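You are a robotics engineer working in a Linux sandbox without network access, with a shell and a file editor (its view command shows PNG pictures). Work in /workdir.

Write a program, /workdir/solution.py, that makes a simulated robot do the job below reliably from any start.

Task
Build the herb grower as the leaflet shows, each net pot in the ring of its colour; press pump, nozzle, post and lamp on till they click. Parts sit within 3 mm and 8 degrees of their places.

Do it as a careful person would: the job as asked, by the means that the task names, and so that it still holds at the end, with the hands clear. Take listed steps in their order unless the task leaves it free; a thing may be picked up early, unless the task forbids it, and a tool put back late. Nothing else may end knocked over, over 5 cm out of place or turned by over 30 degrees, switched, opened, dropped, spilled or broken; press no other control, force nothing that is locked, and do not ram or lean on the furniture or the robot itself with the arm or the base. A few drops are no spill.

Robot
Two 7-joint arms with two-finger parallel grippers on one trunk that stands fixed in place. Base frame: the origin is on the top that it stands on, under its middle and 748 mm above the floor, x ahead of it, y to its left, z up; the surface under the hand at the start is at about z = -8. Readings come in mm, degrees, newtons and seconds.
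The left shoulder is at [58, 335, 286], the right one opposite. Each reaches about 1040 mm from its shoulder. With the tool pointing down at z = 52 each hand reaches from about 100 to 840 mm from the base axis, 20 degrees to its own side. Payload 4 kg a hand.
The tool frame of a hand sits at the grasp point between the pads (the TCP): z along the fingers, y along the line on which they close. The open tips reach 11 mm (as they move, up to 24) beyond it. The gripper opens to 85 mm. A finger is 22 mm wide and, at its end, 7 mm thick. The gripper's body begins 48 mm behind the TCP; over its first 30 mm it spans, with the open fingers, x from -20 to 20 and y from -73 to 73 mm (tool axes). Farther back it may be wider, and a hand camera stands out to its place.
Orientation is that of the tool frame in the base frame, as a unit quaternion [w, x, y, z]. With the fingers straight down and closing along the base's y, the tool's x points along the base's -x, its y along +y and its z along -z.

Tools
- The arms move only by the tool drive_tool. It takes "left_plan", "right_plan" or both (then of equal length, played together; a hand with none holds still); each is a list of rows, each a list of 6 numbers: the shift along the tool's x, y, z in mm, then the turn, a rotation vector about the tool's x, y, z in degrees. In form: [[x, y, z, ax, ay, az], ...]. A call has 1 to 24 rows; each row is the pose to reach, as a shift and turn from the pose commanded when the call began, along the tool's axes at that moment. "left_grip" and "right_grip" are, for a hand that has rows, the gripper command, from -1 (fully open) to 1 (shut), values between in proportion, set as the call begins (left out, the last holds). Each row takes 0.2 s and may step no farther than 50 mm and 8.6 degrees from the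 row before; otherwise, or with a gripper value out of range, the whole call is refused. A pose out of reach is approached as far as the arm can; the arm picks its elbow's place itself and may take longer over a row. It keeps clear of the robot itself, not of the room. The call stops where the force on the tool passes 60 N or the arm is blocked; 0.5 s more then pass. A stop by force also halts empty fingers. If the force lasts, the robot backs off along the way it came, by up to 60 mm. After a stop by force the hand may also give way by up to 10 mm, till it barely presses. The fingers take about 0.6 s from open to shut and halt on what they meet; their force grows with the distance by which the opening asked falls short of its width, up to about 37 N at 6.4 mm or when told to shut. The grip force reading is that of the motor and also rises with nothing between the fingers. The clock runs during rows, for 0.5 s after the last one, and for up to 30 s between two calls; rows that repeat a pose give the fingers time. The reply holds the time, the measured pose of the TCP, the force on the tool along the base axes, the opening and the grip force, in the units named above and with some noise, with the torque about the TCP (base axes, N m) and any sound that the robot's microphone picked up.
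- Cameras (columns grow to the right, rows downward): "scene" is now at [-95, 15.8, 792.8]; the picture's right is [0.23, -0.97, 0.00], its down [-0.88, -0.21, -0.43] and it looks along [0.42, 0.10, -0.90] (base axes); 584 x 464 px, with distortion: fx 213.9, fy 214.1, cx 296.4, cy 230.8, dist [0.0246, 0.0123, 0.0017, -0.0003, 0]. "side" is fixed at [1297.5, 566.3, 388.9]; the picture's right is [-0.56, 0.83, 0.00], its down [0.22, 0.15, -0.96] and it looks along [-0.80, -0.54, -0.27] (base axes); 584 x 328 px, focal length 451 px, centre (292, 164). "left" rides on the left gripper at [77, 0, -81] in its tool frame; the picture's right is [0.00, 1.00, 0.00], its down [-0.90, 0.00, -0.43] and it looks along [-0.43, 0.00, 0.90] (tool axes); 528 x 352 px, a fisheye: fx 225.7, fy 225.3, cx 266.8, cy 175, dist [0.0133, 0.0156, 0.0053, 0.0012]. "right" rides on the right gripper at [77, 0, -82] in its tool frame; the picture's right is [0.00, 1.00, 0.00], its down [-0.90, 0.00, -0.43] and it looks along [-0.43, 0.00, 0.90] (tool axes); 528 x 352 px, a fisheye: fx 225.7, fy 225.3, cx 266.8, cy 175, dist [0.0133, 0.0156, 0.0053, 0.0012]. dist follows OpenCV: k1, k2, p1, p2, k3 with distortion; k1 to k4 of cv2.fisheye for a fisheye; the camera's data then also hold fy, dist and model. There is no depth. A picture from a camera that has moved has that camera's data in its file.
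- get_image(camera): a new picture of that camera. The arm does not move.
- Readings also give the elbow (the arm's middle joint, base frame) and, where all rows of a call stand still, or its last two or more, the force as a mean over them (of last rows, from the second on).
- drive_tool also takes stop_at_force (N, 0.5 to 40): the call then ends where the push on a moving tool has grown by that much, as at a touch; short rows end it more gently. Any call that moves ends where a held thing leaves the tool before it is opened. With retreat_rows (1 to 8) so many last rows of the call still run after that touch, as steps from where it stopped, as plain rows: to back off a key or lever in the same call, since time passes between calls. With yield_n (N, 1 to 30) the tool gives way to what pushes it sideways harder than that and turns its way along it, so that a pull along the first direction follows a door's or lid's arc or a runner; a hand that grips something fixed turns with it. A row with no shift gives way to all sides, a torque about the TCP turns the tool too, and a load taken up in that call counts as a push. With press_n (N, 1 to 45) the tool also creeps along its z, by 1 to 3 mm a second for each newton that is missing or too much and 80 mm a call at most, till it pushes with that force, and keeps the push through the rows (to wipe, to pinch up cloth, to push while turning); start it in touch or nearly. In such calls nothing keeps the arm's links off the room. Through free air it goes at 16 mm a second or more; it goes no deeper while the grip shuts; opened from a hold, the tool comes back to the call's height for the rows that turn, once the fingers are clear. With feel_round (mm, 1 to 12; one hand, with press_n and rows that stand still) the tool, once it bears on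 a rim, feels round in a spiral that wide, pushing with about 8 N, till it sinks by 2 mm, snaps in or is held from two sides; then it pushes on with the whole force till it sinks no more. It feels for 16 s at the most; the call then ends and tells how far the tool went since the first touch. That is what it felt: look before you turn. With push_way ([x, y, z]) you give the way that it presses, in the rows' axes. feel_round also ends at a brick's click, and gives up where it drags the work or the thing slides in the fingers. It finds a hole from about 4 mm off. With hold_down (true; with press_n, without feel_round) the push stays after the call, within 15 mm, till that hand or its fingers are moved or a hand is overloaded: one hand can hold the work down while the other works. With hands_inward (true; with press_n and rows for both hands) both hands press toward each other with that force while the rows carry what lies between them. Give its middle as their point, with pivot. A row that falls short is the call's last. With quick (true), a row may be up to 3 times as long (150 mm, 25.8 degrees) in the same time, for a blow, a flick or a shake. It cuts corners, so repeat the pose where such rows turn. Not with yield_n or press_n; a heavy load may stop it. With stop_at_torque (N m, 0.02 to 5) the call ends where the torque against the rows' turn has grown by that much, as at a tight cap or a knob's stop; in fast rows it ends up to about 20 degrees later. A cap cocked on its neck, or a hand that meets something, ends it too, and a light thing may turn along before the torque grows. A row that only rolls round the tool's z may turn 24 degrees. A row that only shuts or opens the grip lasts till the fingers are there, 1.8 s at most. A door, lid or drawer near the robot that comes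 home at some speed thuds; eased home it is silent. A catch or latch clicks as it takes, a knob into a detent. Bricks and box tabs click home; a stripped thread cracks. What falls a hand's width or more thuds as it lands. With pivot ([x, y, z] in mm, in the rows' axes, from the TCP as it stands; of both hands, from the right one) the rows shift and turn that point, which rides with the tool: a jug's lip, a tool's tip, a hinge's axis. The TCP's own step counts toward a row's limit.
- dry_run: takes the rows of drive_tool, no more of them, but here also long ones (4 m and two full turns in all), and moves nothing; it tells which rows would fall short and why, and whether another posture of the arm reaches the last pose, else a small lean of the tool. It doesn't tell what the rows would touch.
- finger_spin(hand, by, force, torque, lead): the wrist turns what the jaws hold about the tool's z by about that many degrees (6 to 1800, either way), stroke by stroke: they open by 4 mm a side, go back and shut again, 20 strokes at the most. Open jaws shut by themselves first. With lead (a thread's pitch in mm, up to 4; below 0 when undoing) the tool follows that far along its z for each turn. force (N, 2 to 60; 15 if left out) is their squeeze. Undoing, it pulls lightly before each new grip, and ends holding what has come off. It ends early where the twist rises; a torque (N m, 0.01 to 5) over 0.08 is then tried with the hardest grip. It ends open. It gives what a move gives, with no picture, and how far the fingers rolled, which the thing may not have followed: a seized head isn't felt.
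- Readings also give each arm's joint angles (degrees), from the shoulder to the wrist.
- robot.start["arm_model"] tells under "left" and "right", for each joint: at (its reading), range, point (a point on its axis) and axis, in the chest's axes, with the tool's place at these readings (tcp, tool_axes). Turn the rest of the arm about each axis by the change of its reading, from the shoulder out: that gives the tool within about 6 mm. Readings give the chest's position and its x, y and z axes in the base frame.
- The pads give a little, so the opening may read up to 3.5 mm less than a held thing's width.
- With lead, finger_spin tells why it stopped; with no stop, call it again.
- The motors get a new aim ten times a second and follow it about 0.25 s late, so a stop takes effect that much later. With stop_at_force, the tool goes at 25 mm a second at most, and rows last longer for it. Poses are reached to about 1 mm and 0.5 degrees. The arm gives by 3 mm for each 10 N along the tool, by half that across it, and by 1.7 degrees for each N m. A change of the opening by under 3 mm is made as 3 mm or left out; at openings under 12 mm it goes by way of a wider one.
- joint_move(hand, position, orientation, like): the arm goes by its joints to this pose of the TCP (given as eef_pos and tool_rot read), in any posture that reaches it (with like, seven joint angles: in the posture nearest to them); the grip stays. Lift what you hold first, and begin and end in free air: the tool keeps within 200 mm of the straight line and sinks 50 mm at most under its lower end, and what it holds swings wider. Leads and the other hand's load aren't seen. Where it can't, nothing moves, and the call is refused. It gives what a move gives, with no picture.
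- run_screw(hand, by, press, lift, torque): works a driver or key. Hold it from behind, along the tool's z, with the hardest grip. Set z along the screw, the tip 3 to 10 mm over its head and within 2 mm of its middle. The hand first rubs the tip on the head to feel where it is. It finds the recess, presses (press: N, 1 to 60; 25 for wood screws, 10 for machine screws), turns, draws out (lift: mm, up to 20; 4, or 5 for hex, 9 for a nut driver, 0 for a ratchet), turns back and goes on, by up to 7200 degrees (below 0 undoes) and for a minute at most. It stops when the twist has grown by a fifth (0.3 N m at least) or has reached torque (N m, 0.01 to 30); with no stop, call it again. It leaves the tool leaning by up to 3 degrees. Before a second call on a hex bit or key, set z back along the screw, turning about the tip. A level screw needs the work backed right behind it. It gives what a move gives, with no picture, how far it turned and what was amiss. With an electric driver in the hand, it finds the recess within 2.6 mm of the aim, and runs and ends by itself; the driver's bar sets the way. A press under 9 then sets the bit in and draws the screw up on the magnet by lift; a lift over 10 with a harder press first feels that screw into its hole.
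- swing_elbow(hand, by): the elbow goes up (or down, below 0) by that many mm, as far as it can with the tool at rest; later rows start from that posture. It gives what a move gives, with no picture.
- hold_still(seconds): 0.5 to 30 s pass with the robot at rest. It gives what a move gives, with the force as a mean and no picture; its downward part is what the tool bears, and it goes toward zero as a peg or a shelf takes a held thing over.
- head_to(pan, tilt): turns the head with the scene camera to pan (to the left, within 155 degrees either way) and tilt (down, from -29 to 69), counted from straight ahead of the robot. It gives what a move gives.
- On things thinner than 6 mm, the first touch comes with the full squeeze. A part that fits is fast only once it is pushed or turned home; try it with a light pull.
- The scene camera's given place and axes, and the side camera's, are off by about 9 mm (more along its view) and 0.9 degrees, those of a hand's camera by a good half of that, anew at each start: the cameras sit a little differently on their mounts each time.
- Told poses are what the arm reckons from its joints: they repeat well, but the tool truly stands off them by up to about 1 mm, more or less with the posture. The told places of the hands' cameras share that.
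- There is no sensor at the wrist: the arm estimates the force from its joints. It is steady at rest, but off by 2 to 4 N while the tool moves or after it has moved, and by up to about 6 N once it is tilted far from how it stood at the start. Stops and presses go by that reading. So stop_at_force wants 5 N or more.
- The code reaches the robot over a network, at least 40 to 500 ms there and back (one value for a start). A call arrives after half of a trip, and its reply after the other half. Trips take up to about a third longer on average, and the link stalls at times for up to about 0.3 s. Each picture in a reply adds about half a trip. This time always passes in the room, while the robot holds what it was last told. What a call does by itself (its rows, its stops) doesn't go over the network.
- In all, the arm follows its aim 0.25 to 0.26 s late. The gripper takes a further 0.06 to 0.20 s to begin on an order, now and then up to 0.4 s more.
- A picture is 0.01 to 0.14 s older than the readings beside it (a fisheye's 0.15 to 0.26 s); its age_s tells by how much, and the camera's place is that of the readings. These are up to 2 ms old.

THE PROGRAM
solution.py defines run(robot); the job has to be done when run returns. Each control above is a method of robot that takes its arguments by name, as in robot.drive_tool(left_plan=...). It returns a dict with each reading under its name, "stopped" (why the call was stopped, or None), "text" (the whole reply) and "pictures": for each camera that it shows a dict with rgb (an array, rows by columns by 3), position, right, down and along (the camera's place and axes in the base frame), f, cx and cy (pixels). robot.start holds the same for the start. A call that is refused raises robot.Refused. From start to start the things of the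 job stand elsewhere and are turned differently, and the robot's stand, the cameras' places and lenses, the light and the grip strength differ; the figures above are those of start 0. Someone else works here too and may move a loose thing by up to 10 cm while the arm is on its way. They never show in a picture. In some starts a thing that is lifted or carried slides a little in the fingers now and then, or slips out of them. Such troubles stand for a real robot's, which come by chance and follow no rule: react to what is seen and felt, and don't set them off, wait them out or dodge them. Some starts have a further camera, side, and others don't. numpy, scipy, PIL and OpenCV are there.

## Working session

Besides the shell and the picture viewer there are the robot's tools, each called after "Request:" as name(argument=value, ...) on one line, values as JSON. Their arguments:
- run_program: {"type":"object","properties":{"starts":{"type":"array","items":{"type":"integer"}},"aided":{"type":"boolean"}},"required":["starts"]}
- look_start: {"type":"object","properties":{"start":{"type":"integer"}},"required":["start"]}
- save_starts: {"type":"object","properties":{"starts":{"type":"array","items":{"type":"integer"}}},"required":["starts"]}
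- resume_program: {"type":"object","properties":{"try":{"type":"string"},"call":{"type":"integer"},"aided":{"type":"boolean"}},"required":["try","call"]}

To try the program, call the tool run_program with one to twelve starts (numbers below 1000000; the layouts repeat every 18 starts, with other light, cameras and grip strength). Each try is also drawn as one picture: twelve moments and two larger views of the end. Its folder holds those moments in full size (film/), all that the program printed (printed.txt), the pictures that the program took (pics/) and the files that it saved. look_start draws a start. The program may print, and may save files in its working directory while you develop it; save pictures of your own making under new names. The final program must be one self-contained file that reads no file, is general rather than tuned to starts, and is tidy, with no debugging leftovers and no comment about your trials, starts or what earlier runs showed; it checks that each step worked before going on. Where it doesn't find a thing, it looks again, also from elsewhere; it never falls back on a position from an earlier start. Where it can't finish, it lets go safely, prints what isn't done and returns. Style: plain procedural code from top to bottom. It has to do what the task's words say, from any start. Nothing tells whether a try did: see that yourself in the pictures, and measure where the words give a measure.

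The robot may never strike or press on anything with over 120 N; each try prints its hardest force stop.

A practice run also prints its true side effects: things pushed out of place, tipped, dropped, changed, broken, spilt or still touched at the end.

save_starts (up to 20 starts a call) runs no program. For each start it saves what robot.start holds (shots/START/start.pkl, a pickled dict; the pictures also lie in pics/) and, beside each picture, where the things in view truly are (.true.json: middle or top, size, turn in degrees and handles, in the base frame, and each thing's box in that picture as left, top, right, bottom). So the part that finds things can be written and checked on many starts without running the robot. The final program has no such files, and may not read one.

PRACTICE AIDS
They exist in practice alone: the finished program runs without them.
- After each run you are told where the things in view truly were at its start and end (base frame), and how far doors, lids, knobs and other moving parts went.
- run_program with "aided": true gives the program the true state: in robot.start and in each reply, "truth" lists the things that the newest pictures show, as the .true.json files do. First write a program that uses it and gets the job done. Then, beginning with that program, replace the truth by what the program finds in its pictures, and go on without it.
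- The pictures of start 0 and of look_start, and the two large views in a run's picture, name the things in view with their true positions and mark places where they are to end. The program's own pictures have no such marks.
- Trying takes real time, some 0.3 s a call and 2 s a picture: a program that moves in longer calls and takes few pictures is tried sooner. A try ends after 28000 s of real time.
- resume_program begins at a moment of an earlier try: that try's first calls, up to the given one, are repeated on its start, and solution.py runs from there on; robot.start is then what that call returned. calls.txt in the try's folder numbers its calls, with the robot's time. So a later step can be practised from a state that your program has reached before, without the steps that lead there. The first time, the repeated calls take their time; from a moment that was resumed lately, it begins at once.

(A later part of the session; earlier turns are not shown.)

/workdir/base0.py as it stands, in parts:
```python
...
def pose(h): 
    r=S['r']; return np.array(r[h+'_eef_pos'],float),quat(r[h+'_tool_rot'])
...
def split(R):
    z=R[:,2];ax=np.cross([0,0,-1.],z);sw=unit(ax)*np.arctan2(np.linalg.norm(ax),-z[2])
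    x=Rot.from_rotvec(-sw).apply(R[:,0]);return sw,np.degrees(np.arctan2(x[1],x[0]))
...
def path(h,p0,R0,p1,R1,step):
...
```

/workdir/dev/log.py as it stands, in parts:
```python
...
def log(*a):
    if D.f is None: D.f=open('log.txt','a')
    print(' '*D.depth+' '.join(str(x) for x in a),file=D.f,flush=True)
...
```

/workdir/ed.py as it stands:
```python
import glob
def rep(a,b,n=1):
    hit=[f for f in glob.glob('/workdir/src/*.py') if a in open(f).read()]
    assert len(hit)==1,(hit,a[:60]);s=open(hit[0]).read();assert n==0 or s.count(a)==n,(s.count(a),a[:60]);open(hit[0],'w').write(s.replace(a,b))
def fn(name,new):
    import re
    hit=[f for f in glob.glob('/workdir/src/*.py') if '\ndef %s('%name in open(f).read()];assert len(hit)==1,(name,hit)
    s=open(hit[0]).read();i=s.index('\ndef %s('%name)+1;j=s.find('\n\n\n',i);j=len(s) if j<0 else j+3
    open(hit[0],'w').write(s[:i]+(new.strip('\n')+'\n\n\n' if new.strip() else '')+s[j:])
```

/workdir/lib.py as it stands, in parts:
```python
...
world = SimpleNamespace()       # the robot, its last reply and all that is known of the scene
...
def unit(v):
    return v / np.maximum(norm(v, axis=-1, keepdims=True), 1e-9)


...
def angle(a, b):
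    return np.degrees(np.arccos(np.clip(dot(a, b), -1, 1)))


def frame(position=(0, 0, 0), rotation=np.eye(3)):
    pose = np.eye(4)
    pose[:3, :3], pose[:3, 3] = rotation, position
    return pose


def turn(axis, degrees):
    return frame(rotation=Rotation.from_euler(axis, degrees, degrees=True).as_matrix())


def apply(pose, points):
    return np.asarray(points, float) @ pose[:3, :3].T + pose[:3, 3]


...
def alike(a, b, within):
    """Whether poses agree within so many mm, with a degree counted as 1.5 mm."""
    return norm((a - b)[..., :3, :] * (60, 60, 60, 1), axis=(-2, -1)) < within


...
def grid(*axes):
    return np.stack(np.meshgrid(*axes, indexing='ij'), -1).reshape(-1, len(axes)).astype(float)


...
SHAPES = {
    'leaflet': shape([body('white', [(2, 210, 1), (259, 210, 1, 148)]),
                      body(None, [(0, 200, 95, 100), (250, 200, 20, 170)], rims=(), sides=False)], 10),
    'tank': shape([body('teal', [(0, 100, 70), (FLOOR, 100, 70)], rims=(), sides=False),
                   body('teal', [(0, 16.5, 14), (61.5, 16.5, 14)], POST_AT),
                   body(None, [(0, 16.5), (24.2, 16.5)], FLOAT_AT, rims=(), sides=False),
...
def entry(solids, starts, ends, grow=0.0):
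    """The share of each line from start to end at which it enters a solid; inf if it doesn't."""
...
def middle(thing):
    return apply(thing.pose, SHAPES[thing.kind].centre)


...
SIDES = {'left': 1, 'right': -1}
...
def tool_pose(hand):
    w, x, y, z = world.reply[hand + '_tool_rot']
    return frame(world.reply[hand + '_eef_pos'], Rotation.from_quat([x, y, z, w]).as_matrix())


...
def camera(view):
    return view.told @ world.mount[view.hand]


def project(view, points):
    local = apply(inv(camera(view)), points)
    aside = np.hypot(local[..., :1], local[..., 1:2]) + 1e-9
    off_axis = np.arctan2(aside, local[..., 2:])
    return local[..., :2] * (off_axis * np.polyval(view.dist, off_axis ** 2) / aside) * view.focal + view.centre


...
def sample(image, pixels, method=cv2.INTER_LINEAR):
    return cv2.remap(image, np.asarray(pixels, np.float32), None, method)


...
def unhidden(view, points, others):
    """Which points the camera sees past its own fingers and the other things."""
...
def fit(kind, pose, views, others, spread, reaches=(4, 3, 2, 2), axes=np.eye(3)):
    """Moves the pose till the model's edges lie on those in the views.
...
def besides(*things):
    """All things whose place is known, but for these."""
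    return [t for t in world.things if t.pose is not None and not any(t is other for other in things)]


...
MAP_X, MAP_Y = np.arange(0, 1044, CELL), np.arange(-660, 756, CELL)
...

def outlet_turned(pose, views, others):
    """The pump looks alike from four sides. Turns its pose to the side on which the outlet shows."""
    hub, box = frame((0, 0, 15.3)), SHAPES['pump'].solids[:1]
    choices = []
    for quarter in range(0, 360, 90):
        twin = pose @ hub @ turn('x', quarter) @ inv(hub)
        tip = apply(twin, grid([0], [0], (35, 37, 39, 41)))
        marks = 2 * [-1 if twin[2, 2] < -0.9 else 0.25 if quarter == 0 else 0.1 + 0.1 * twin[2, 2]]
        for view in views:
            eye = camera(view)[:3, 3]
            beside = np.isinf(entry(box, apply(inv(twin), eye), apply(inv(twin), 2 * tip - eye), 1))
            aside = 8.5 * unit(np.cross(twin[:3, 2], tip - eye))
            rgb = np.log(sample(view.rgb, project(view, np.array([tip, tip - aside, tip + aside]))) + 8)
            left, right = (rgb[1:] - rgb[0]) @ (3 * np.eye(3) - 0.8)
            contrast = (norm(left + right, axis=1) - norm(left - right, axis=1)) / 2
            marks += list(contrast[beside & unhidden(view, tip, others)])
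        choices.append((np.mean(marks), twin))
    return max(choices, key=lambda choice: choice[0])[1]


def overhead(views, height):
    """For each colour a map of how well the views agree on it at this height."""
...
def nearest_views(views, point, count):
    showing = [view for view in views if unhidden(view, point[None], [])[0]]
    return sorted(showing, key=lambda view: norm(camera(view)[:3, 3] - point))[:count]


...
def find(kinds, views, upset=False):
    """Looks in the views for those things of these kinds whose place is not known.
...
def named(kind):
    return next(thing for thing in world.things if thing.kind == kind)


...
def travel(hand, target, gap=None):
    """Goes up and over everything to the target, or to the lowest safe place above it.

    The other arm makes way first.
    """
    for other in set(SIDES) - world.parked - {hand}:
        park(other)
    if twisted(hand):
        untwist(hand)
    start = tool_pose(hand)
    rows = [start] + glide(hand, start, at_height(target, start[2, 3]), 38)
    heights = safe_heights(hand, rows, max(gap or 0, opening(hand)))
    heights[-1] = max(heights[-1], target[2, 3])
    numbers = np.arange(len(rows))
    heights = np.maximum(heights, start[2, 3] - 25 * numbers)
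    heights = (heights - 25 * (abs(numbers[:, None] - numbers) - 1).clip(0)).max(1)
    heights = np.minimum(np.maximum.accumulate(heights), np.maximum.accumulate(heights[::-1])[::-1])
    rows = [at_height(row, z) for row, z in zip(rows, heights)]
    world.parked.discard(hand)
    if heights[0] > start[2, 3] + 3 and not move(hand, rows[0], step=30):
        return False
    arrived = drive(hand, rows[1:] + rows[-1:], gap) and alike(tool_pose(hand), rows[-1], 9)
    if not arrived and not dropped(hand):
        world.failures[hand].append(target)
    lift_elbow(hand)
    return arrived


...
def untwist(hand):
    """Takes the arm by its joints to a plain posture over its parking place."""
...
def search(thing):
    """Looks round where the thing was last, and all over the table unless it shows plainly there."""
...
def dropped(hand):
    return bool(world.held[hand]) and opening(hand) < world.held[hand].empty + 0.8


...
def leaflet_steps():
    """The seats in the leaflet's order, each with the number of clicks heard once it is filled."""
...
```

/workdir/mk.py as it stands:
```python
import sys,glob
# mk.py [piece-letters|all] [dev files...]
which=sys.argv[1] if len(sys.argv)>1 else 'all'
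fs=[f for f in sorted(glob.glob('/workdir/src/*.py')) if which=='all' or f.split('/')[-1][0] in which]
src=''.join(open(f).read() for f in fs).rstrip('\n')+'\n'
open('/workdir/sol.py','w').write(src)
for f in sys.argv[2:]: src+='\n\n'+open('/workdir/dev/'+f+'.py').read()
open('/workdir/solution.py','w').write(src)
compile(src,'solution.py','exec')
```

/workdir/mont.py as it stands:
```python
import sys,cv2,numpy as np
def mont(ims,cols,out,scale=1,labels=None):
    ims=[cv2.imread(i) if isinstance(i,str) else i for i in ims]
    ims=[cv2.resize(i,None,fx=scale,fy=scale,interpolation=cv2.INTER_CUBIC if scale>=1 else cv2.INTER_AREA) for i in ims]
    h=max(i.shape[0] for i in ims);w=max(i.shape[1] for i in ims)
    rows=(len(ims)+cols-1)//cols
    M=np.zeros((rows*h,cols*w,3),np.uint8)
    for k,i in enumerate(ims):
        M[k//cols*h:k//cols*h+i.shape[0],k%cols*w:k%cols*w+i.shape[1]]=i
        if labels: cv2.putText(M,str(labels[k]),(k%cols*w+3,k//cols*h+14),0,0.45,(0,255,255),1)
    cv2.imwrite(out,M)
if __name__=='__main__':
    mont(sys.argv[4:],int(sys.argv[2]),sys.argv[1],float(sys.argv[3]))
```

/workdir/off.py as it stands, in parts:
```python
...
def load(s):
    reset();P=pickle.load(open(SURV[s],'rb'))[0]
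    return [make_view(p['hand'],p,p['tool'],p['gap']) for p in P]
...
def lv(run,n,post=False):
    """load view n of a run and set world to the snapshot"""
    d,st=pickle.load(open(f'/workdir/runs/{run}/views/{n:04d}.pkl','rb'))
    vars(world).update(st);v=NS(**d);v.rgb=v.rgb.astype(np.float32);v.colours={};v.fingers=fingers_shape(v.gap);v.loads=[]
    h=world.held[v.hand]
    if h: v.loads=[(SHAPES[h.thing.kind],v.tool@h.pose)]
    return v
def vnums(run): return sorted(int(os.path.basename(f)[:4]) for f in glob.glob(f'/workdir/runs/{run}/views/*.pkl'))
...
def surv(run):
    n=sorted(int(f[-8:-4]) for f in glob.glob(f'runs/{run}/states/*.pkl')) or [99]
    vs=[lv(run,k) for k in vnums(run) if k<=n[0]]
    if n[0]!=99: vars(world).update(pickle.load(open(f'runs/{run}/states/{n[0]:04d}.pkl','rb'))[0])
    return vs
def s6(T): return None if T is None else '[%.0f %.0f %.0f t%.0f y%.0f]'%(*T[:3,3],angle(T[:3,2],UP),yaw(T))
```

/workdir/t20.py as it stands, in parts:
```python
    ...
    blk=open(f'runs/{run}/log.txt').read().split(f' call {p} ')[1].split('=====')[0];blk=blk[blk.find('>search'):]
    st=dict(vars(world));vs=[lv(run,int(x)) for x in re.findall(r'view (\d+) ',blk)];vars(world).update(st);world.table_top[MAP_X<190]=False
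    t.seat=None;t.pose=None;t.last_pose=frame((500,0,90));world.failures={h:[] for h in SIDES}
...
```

```bash
cd /workdir && cat > t21.py <<'E'
from off import *
import re
# collect pump search cases: (views, world, pose)
cases=[]
for f in sorted(glob.glob('runs/01[4-9]*/log.txt')+glob.glob('runs/02*/log.txt')):
    run=f.split('/')[1];ns=[];k=0
    for l in open(f):
        m=re.search(r'view (\d+) ',l)
        if m: ns.append(int(m[1]))
        m=re.search(r'FOUND pump (\d+)% (\S.*?) v4',l)
        if m and (int(m[1])>50 or run in('019_start5','019_start30') and k==0):
            k+=1
            vs=[lv(run,x) for x in ns[-4:]]
            try:
                t=named('pump');t.seat=None;t.pose=None;world.table_top=np.ones((len(MAP_X),len(MAP_Y)),bool);world.table_top[MAP_X<190]=False
                world.steps=leaflet_steps();world.held={h:None for h in SIDES}
                find(['pump'],vs,True)
            except Exception as e: print(run,repr(e)[:80]);continue
            print(run,ns[-1],m[1],m[2],'%.2f'%t.mark,s6(t.pose))
            for v in vs: v.colours={}
            if t.pose is not None: cases.append((f'{run[:3]}_{run[9:]}:{ns[-1]}',vs,pickle.dumps(vars(world))))
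pickle.dump(cases,open('data/pumps.pkl','wb'))
E
python t21.py; cat > t22.py <<'E'
from off import *
ims=[];L=[]
for name,vs,st in pickle.load(open('data/pumps.pkl','rb')):
    vars(world).update(pickle.loads(st));t=named('pump')
    if t.pose[2,2]<.9: continue
    for v in vs:
        c=project(v,middle(t)).astype(int);im=v.rgb[max(0,c[1]-34):c[1]+34,c[0]-34:c[0]+34,::-1]
        im=(255*(im/130).clip(0,1)**0.7).astype(np.uint8);ims.append(cv2.resize(im,(200,200),interpolation=cv2.INTER_CUBIC));L.append(name)
mont(ims,8,'v/a.png',1,L)
E
python t22.py
```

```text
017_start25 63 73 [389.3 -372.6 8.5 |-78.2 45.6 y-30.6] 0.75 [389 -373 9 t90 y-30]
017_start29 64 78 [506.6 -300.4 14.9 |-90.5 0.8 y179.5] 0.82 [507 -300 15 t90 y179]
018_start43 68 74 [510.8 -391.8 15.9 |-90.9 -1.0 y-179.7] 0.78 [511 -392 16 t91 y-179]
018_start47 48 62 [287.6 182.1 11.6 |-86.8 -26.4 y-162.1] 0.74 [288 182 12 t91 y-163]
018_start47 76 63 [353.8 537.3 11.5 |-45.9 -79.3 y-120.0] 0.75 [354 537 11 t92 y-120]
018_start49 55 57 [312.6 60.3 7.7 |85.3 28.1 y17.9] 0.70 [312 60 8 t90 y19]
018_start49 80 74 [418.2 -401.2 8.1 |-44.0 -79.6 y-119.2] 0.79 [418 -401 8 t91 y-119]
018_start53 65 63 [454.8 476.9 5.4 |76.5 45.7 y30.0] 0.73 [455 477 5 t89 y31]
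019_start1 66 70 [453.1 576.8 7.7 |-80.4 -43.2 y-151.9] 0.77 [453 577 8 t91 y-152]
019_start2 60 52 [413.3 3.1 -3.0 |0.1 0.3 y-2.7] 0.63 [413 3 -3 t1 y177]
019_start30 58 43 [484.8 -192.5 26.2 |-73.3 -10.1 y7.7] 0.59 [487 -208 8 t6 y9]
019_start32 60 72 [488.8 309.6 8.1 |-21.5 87.7 y103.4] 0.77 [489 310 8 t90 y104]
019_start5 57 34 None 0.52 [555 -77 1 t1 y161]
019_start9 56 68 [381.8 218.1 -5.6 |0.0 0.6 y-158.3] 0.77 [382 218 -6 t0 y-158]
```

View /workdir/v/a.png

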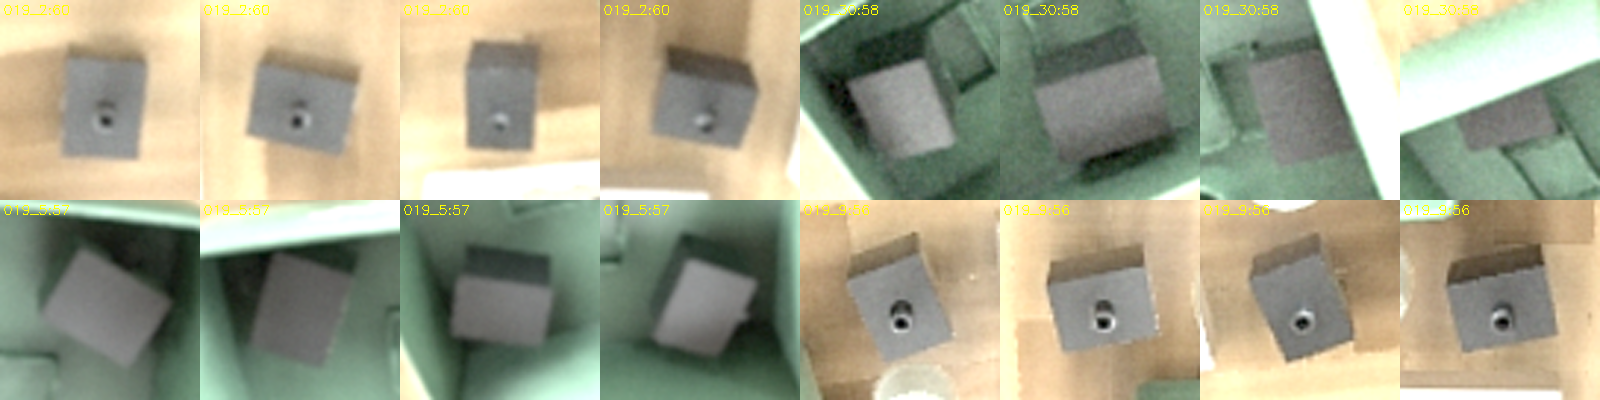

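```bash
cd /workdir && cat > t23.py <<'E'
from off import *
import lib
def marks_new(pose, views, others, gain, zs):
    hub, box = frame((0, 0, 15.3)), SHAPES['pump'].solids[:1]
    out=[]
    for quarter in range(0, 360, 90):
        twin = pose @ hub @ turn('x', quarter) @ inv(hub)
        tip = apply(twin, grid([0], [0], zs))
        marks = 2 * [-1 if twin[2, 2] < -0.9 else 0.25 if quarter == 0 else 0.1 + 0.1 * twin[2, 2]]
        for view in views:
            eye = camera(view)[:3, 3]
            beside = np.isinf(entry(box, apply(inv(twin), eye), apply(inv(twin), 2 * tip - eye), 1))
            before = angle(twin[:3,2], unit(eye-tip))<45
            aside = 8.5 * unit(np.cross(twin[:3, 2], tip - eye))
            rgb = np.log(sample(view.rgb, project(view, np.array([tip, tip - aside, tip + aside]))) + 8)
            left, right = (rgb[1:] - rgb[0]) @ (3 * np.eye(3) - 0.8)
            contrast = (norm(left + right, axis=1) - norm(left - right, axis=1)) / 2
            ok=unhidden(view, tip, others)
            marks += list(contrast[beside & ok])
            if gain: marks += list((gain*contrast).clip(None,0.6)[before & ok])
        out.append(np.mean(marks))
    return np.array(out)
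if not os.path.exists('data/pumps1.pkl'):
    C=[]
    for run in sorted(os.listdir('runs')):
        if run[:3] not in('016','017','018','019') or run in('019_start5','019_start30','018_start30','017_start25','017_start31','017_start32','017_start35'): continue
        vs=surv(run)[:15];t=named('pump')
        if t.pose is None: continue
        C.append((run+' survey',nearest_views(vs,middle(t),6),pickle.dumps(vars(world))))
        for n in vnums(run)[15:45]:
            v=lv(run,n);t=named('pump')
            nxt=open(f'runs/{run}/log.txt').read().split(f'view {n} ')[1].split('\n')[1]
            if t.pose is not None and not t.seat and '<track pump 0.' in nxt and float(nxt.split()[2])>.5: C.append((f'{run} {n}',[v],pickle.dumps(vars(world))))
    pickle.dump(C,open('data/pumps1.pkl','wb'))
C=pickle.load(open('data/pumps.pkl','rb'))+pickle.load(open('data/pumps1.pkl','rb'));print(len(C))
for gain,zs in ((0,(35,37,39,41)),(4,(35,37,39,41)),(4,(35,37,39,41,43)),(6,(35,37,39,41,43))):
    print('gain',gain,zs);M={0:[],1:[]}
    for name,vs,st in C:
        vars(world).update(pickle.loads(st));t=named('pump');p=fit('pump',t.pose,vs,besides(t),np.array([3,3,0,0,0,4]))
        m=marks_new(p,vs,besides(t),gain,zs);d=m[0]-m[1:].max();M[int(p[2,2]>.9)].append(d)
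        if d<0.08 or name in('019_5:57','019_30:58'): print('  ',name,s6(p),m)
    print('  lying',np.percentile(M[0],[0,10,50]),'upright',np.percentile(M[1],[0,10,20,50]))
E
python t23.py
```

```text
115
gain 0 (35, 37, 39, 41)
   019_30:58 [487 -208 8 t6 y8] [ 0.25 -0.03 -1.    0.01]
   019_5:57 [555 -77 1 t1 y160] [ 0.25  0.04 -1.    0.01]
   016_start10 survey [330 170 23 t180 y-14] [-1.    0.04  0.2   0.44]
   016_start10 55 [335 187 7 t90 y-14] [ 0.25 -1.    0.1   0.2 ]
   016_start10 73 [332 189 8 t90 y-12] [ 0.25 -1.    0.1   0.2 ]
   016_start10 76 [332 189 8 t90 y-11] [ 0.25 -1.    0.1   0.18]
   016_start12 43 [349 -5 9 t90 y86] [ 0.25 -1.    0.1   0.2 ]
   016_start12 65 [342 -3 9 t91 y72] [ 0.25 -1.    0.1   0.2 ]
   016_start4 98 [564 -336 16 t90 y-0] [ 0.25 -1.    0.1   0.2 ]
   016_start7 survey [344 173 27 t180 y-147] [-1.    0.53  0.2  -0.06]
   016_start7 79 [344 -41 12 t90 y34] [ 0.25 -1.    0.04  0.2 ]
   016_start8 41 [404 350 15 t90 y-84] [ 0.25 -1.    0.1   0.2 ]
   016_start8 62 [419 354 14 t92 y-76] [ 0.25 -1.    0.08  0.2 ]
   017_start28 38 [333 186 12 t90 y-13] [ 0.25 -1.    0.1   0.2 ]
   017_start29 67 [507 -300 15 t91 y179] [ 0.25 -1.    0.1   0.2 ]
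   017_start29 91 [529 -410 -2 t0 y-1] [ 0.25  0.1  -1.    0.17]
   018_start47 51 [287 182 12 t91 y-163] [ 0.25 -1.    0.07  0.2 ]
   018_start47 79 [354 537 11 t92 y-120] [ 0.25 -1.    0.1   0.2 ]
   018_start49 38 [359 110 8 t90 y19] [ 0.25 -1.    0.1   0.2 ]
   018_start50 39 [494 261 14 t90 y115] [ 0.25 -1.    0.1   0.2 ]
   018_start53 67 [454 477 5 t89 y31] [ 0.25 -1.    0.1   0.2 ]
   019_start1 40 [530 340 7 t90 y-117] [ 0.25 -1.    0.04  0.2 ]
   019_start1 43 [530 340 7 t90 y-117] [ 0.25 -1.    0.08  0.2 ]
   019_start32 39 [493 260 7 t90 y114] [ 0.25 -1.    0.1   0.2 ]
   019_start32 63 [489 309 8 t90 y104] [ 0.25 -1.    0.1   0.2 ]
  lying [-1.53  0.05  0.2 ] upright [0.08 0.15 0.15 0.15]
gain 4 (35, 37, 39, 41)
   019_30:58 [487 -208 8 t6 y8] [-0.05 -0.03 -1.    0.01]
   019_5:57 [555 -77 1 t1 y160] [-0.18  0.04 -1.    0.01]
   016_start10 survey [330 170 23 t180 y-14] [-1.    0.04 -0.05  0.44]
   016_start10 55 [335 187 7 t90 y-14] [ 0.25 -1.    0.1   0.2 ]
   016_start10 73 [332 189 8 t90 y-12] [ 0.25 -1.    0.1   0.2 ]
   016_start12 43 [349 -5 9 t90 y86] [ 0.25 -1.    0.1   0.2 ]
   016_start12 65 [342 -3 9 t91 y72] [ 0.25 -1.    0.1   0.2 ]
   016_start7 survey [344 173 27 t180 y-147] [-1.    0.53  0.01 -0.06]
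   016_start8 41 [404 350 15 t90 y-84] [ 0.25 -1.    0.1   0.2 ]
   017_start29 67 [507 -300 15 t91 y179] [ 0.25 -1.    0.1   0.2 ]
   018_start47 79 [354 537 11 t92 y-120] [ 0.25 -1.    0.1   0.2 ]
   018_start49 38 [359 110 8 t90 y19] [ 0.25 -1.    0.1   0.2 ]
   018_start50 39 [494 261 14 t90 y115] [ 0.25 -1.    0.1   0.2 ]
   018_start53 67 [454 477 5 t89 y31] [ 0.25 -1.    0.1   0.2 ]
   019_start32 39 [493 260 7 t90 y114] [ 0.25 -1.    0.1   0.2 ]
   019_start32 63 [489 309 8 t90 y104] [ 0.25 -1.    0.1   0.2 ]
  lying [-1.53  0.05  0.38] upright [-0.22  0.16  0.24  0.31]
gain 4 (35, 37, 39, 41, 43)
   019_30:58 [487 -208 8 t6 y8] [-0.06 -0.03 -1.   -0.01]
   019_5:57 [555 -77 1 t1 y160] [-0.19  0.02 -1.    0.01]
   016_start10 survey [330 170 23 t180 y-14] [-1.    0.03 -0.04  0.41]
   016_start10 55 [335 187 7 t90 y-14] [ 0.25 -1.    0.1   0.2 ]
   016_start10 73 [332 189 8 t90 y-12] [ 0.25 -1.    0.1   0.2 ]
   016_start7 survey [344 173 27 t180 y-147] [-1.    0.48 -0.02 -0.06]
   016_start8 41 [404 350 15 t90 y-84] [ 0.25 -1.    0.1   0.2 ]
   017_start29 67 [507 -300 15 t91 y179] [ 0.25 -1.    0.1   0.2 ]
   018_start47 79 [354 537 11 t92 y-120] [ 0.25 -1.    0.1   0.2 ]
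   018_start49 38 [359 110 8 t90 y19] [ 0.25 -1.    0.1   0.2 ]
   018_start50 39 [494 261 14 t90 y115] [ 0.25 -1.    0.1   0.2 ]
   018_start53 67 [454 477 5 t89 y31] [ 0.25 -1.    0.1   0.2 ]
   019_start32 39 [493 260 7 t90 y114] [ 0.25 -1.    0.1   0.2 ]
   019_start32 63 [489 309 8 t90 y104] [ 0.25 -1.    0.1   0.2 ]
  lying [-1.48  0.05  0.41] upright [-0.21  0.17  0.27  0.33]
gain 6 (35, 37, 39, 41, 43)
   019_30:58 [487 -208 8 t6 y8] [-0.11 -0.03 -1.   -0.01]
   019_5:57 [555 -77 1 t1 y160] [-0.3   0.02 -1.    0.01]
   016_start10 survey [330 170 23 t180 y-14] [-1.    0.03 -0.08  0.41]
   016_start10 55 [335 187 7 t90 y-14] [ 0.25 -1.    0.1   0.2 ]
   016_start10 73 [332 189 8 t90 y-12] [ 0.25 -1.    0.1   0.2 ]
   016_start7 survey [344 173 27 t180 y-147] [-1.    0.48 -0.05 -0.06]
   016_start8 41 [404 350 15 t90 y-84] [ 0.25 -1.    0.1   0.2 ]
   017_start29 67 [507 -300 15 t91 y179] [ 0.25 -1.    0.1   0.2 ]
   018_start47 79 [354 537 11 t92 y-120] [ 0.25 -1.    0.1   0.2 ]
   018_start49 38 [359 110 8 t90 y19] [ 0.25 -1.    0.1   0.2 ]
   018_start50 39 [494 261 14 t90 y115] [ 0.25 -1.    0.1   0.2 ]
   018_start53 67 [454 477 5 t89 y31] [ 0.25 -1.    0.1   0.2 ]
   019_start1 43 [530 340 7 t90 y-117] [ 0.25 -1.    0.06  0.2 ]
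   019_start32 39 [493 260 7 t90 y114] [ 0.25 -1.    0.1   0.2 ]
   019_start32 63 [489 309 8 t90 y104] [ 0.25 -1.    0.1   0.2 ]
  lying [-1.48  0.05  0.4 ] upright [-0.32  0.19  0.28  0.35]
```

```bash
cd /workdir && python - <<'E'
from ed import *
fn('outlet_turned','''
def outlet_turned(pose, views, others):
    """The pump looks alike from four sides. Turns its pose to the side on which the outlet shows."""
    hub, box = frame((0, 0, 15.3)), SHAPES['pump'].solids[:1]
    choices = []
    for quarter in range(0, 360, 90):
        twin = pose @ hub @ turn('x', quarter) @ inv(hub)
        tip = apply(twin, grid([0], [0], range(35, 44, 2)))
        marks = 2 * [-1 if twin[2, 2] < -0.9 else 0.25 if quarter == 0 else 0.1 + 0.1 * twin[2, 2]]
        for view in views:
            eye, shows = camera(view)[:3, 3], unhidden(view, tip, others)
            beside_box = np.isinf(entry(box, apply(inv(twin), eye), apply(inv(twin), 2 * tip - eye), 1))
            before_box = angle(twin[:3, 2], unit(eye - tip)) < 45
            aside = 8.5 * unit(np.cross(twin[:3, 2], tip - eye))
            rgb = np.log(sample(view.rgb, project(view, np.array([tip, tip - aside, tip + aside]))) + 8)
            left, right = (rgb[1:] - rgb[0]) @ (3 * np.eye(3) - 0.8)
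            contrast = (norm(left + right, axis=1) - norm(left - right, axis=1)) / 2
            marks += [*contrast[shows & beside_box], *np.minimum(4 * contrast, 0.6)[shows & before_box]]
        choices.append((np.mean(marks), twin))
    return max(choices, key=lambda choice: choice[0])[1]
''')
rep("""    if not arrived and not dropped(hand):
        world.failures[hand].append(target)
""","""    if not arrived and not dropped(hand):
        world.failures[hand].append(target)
        if alike(tool_pose(hand), rows[0], 5):      # stuck where it stood
            untwist(hand)
""")
E
python mk.py all log
```

```text
(no output)
```

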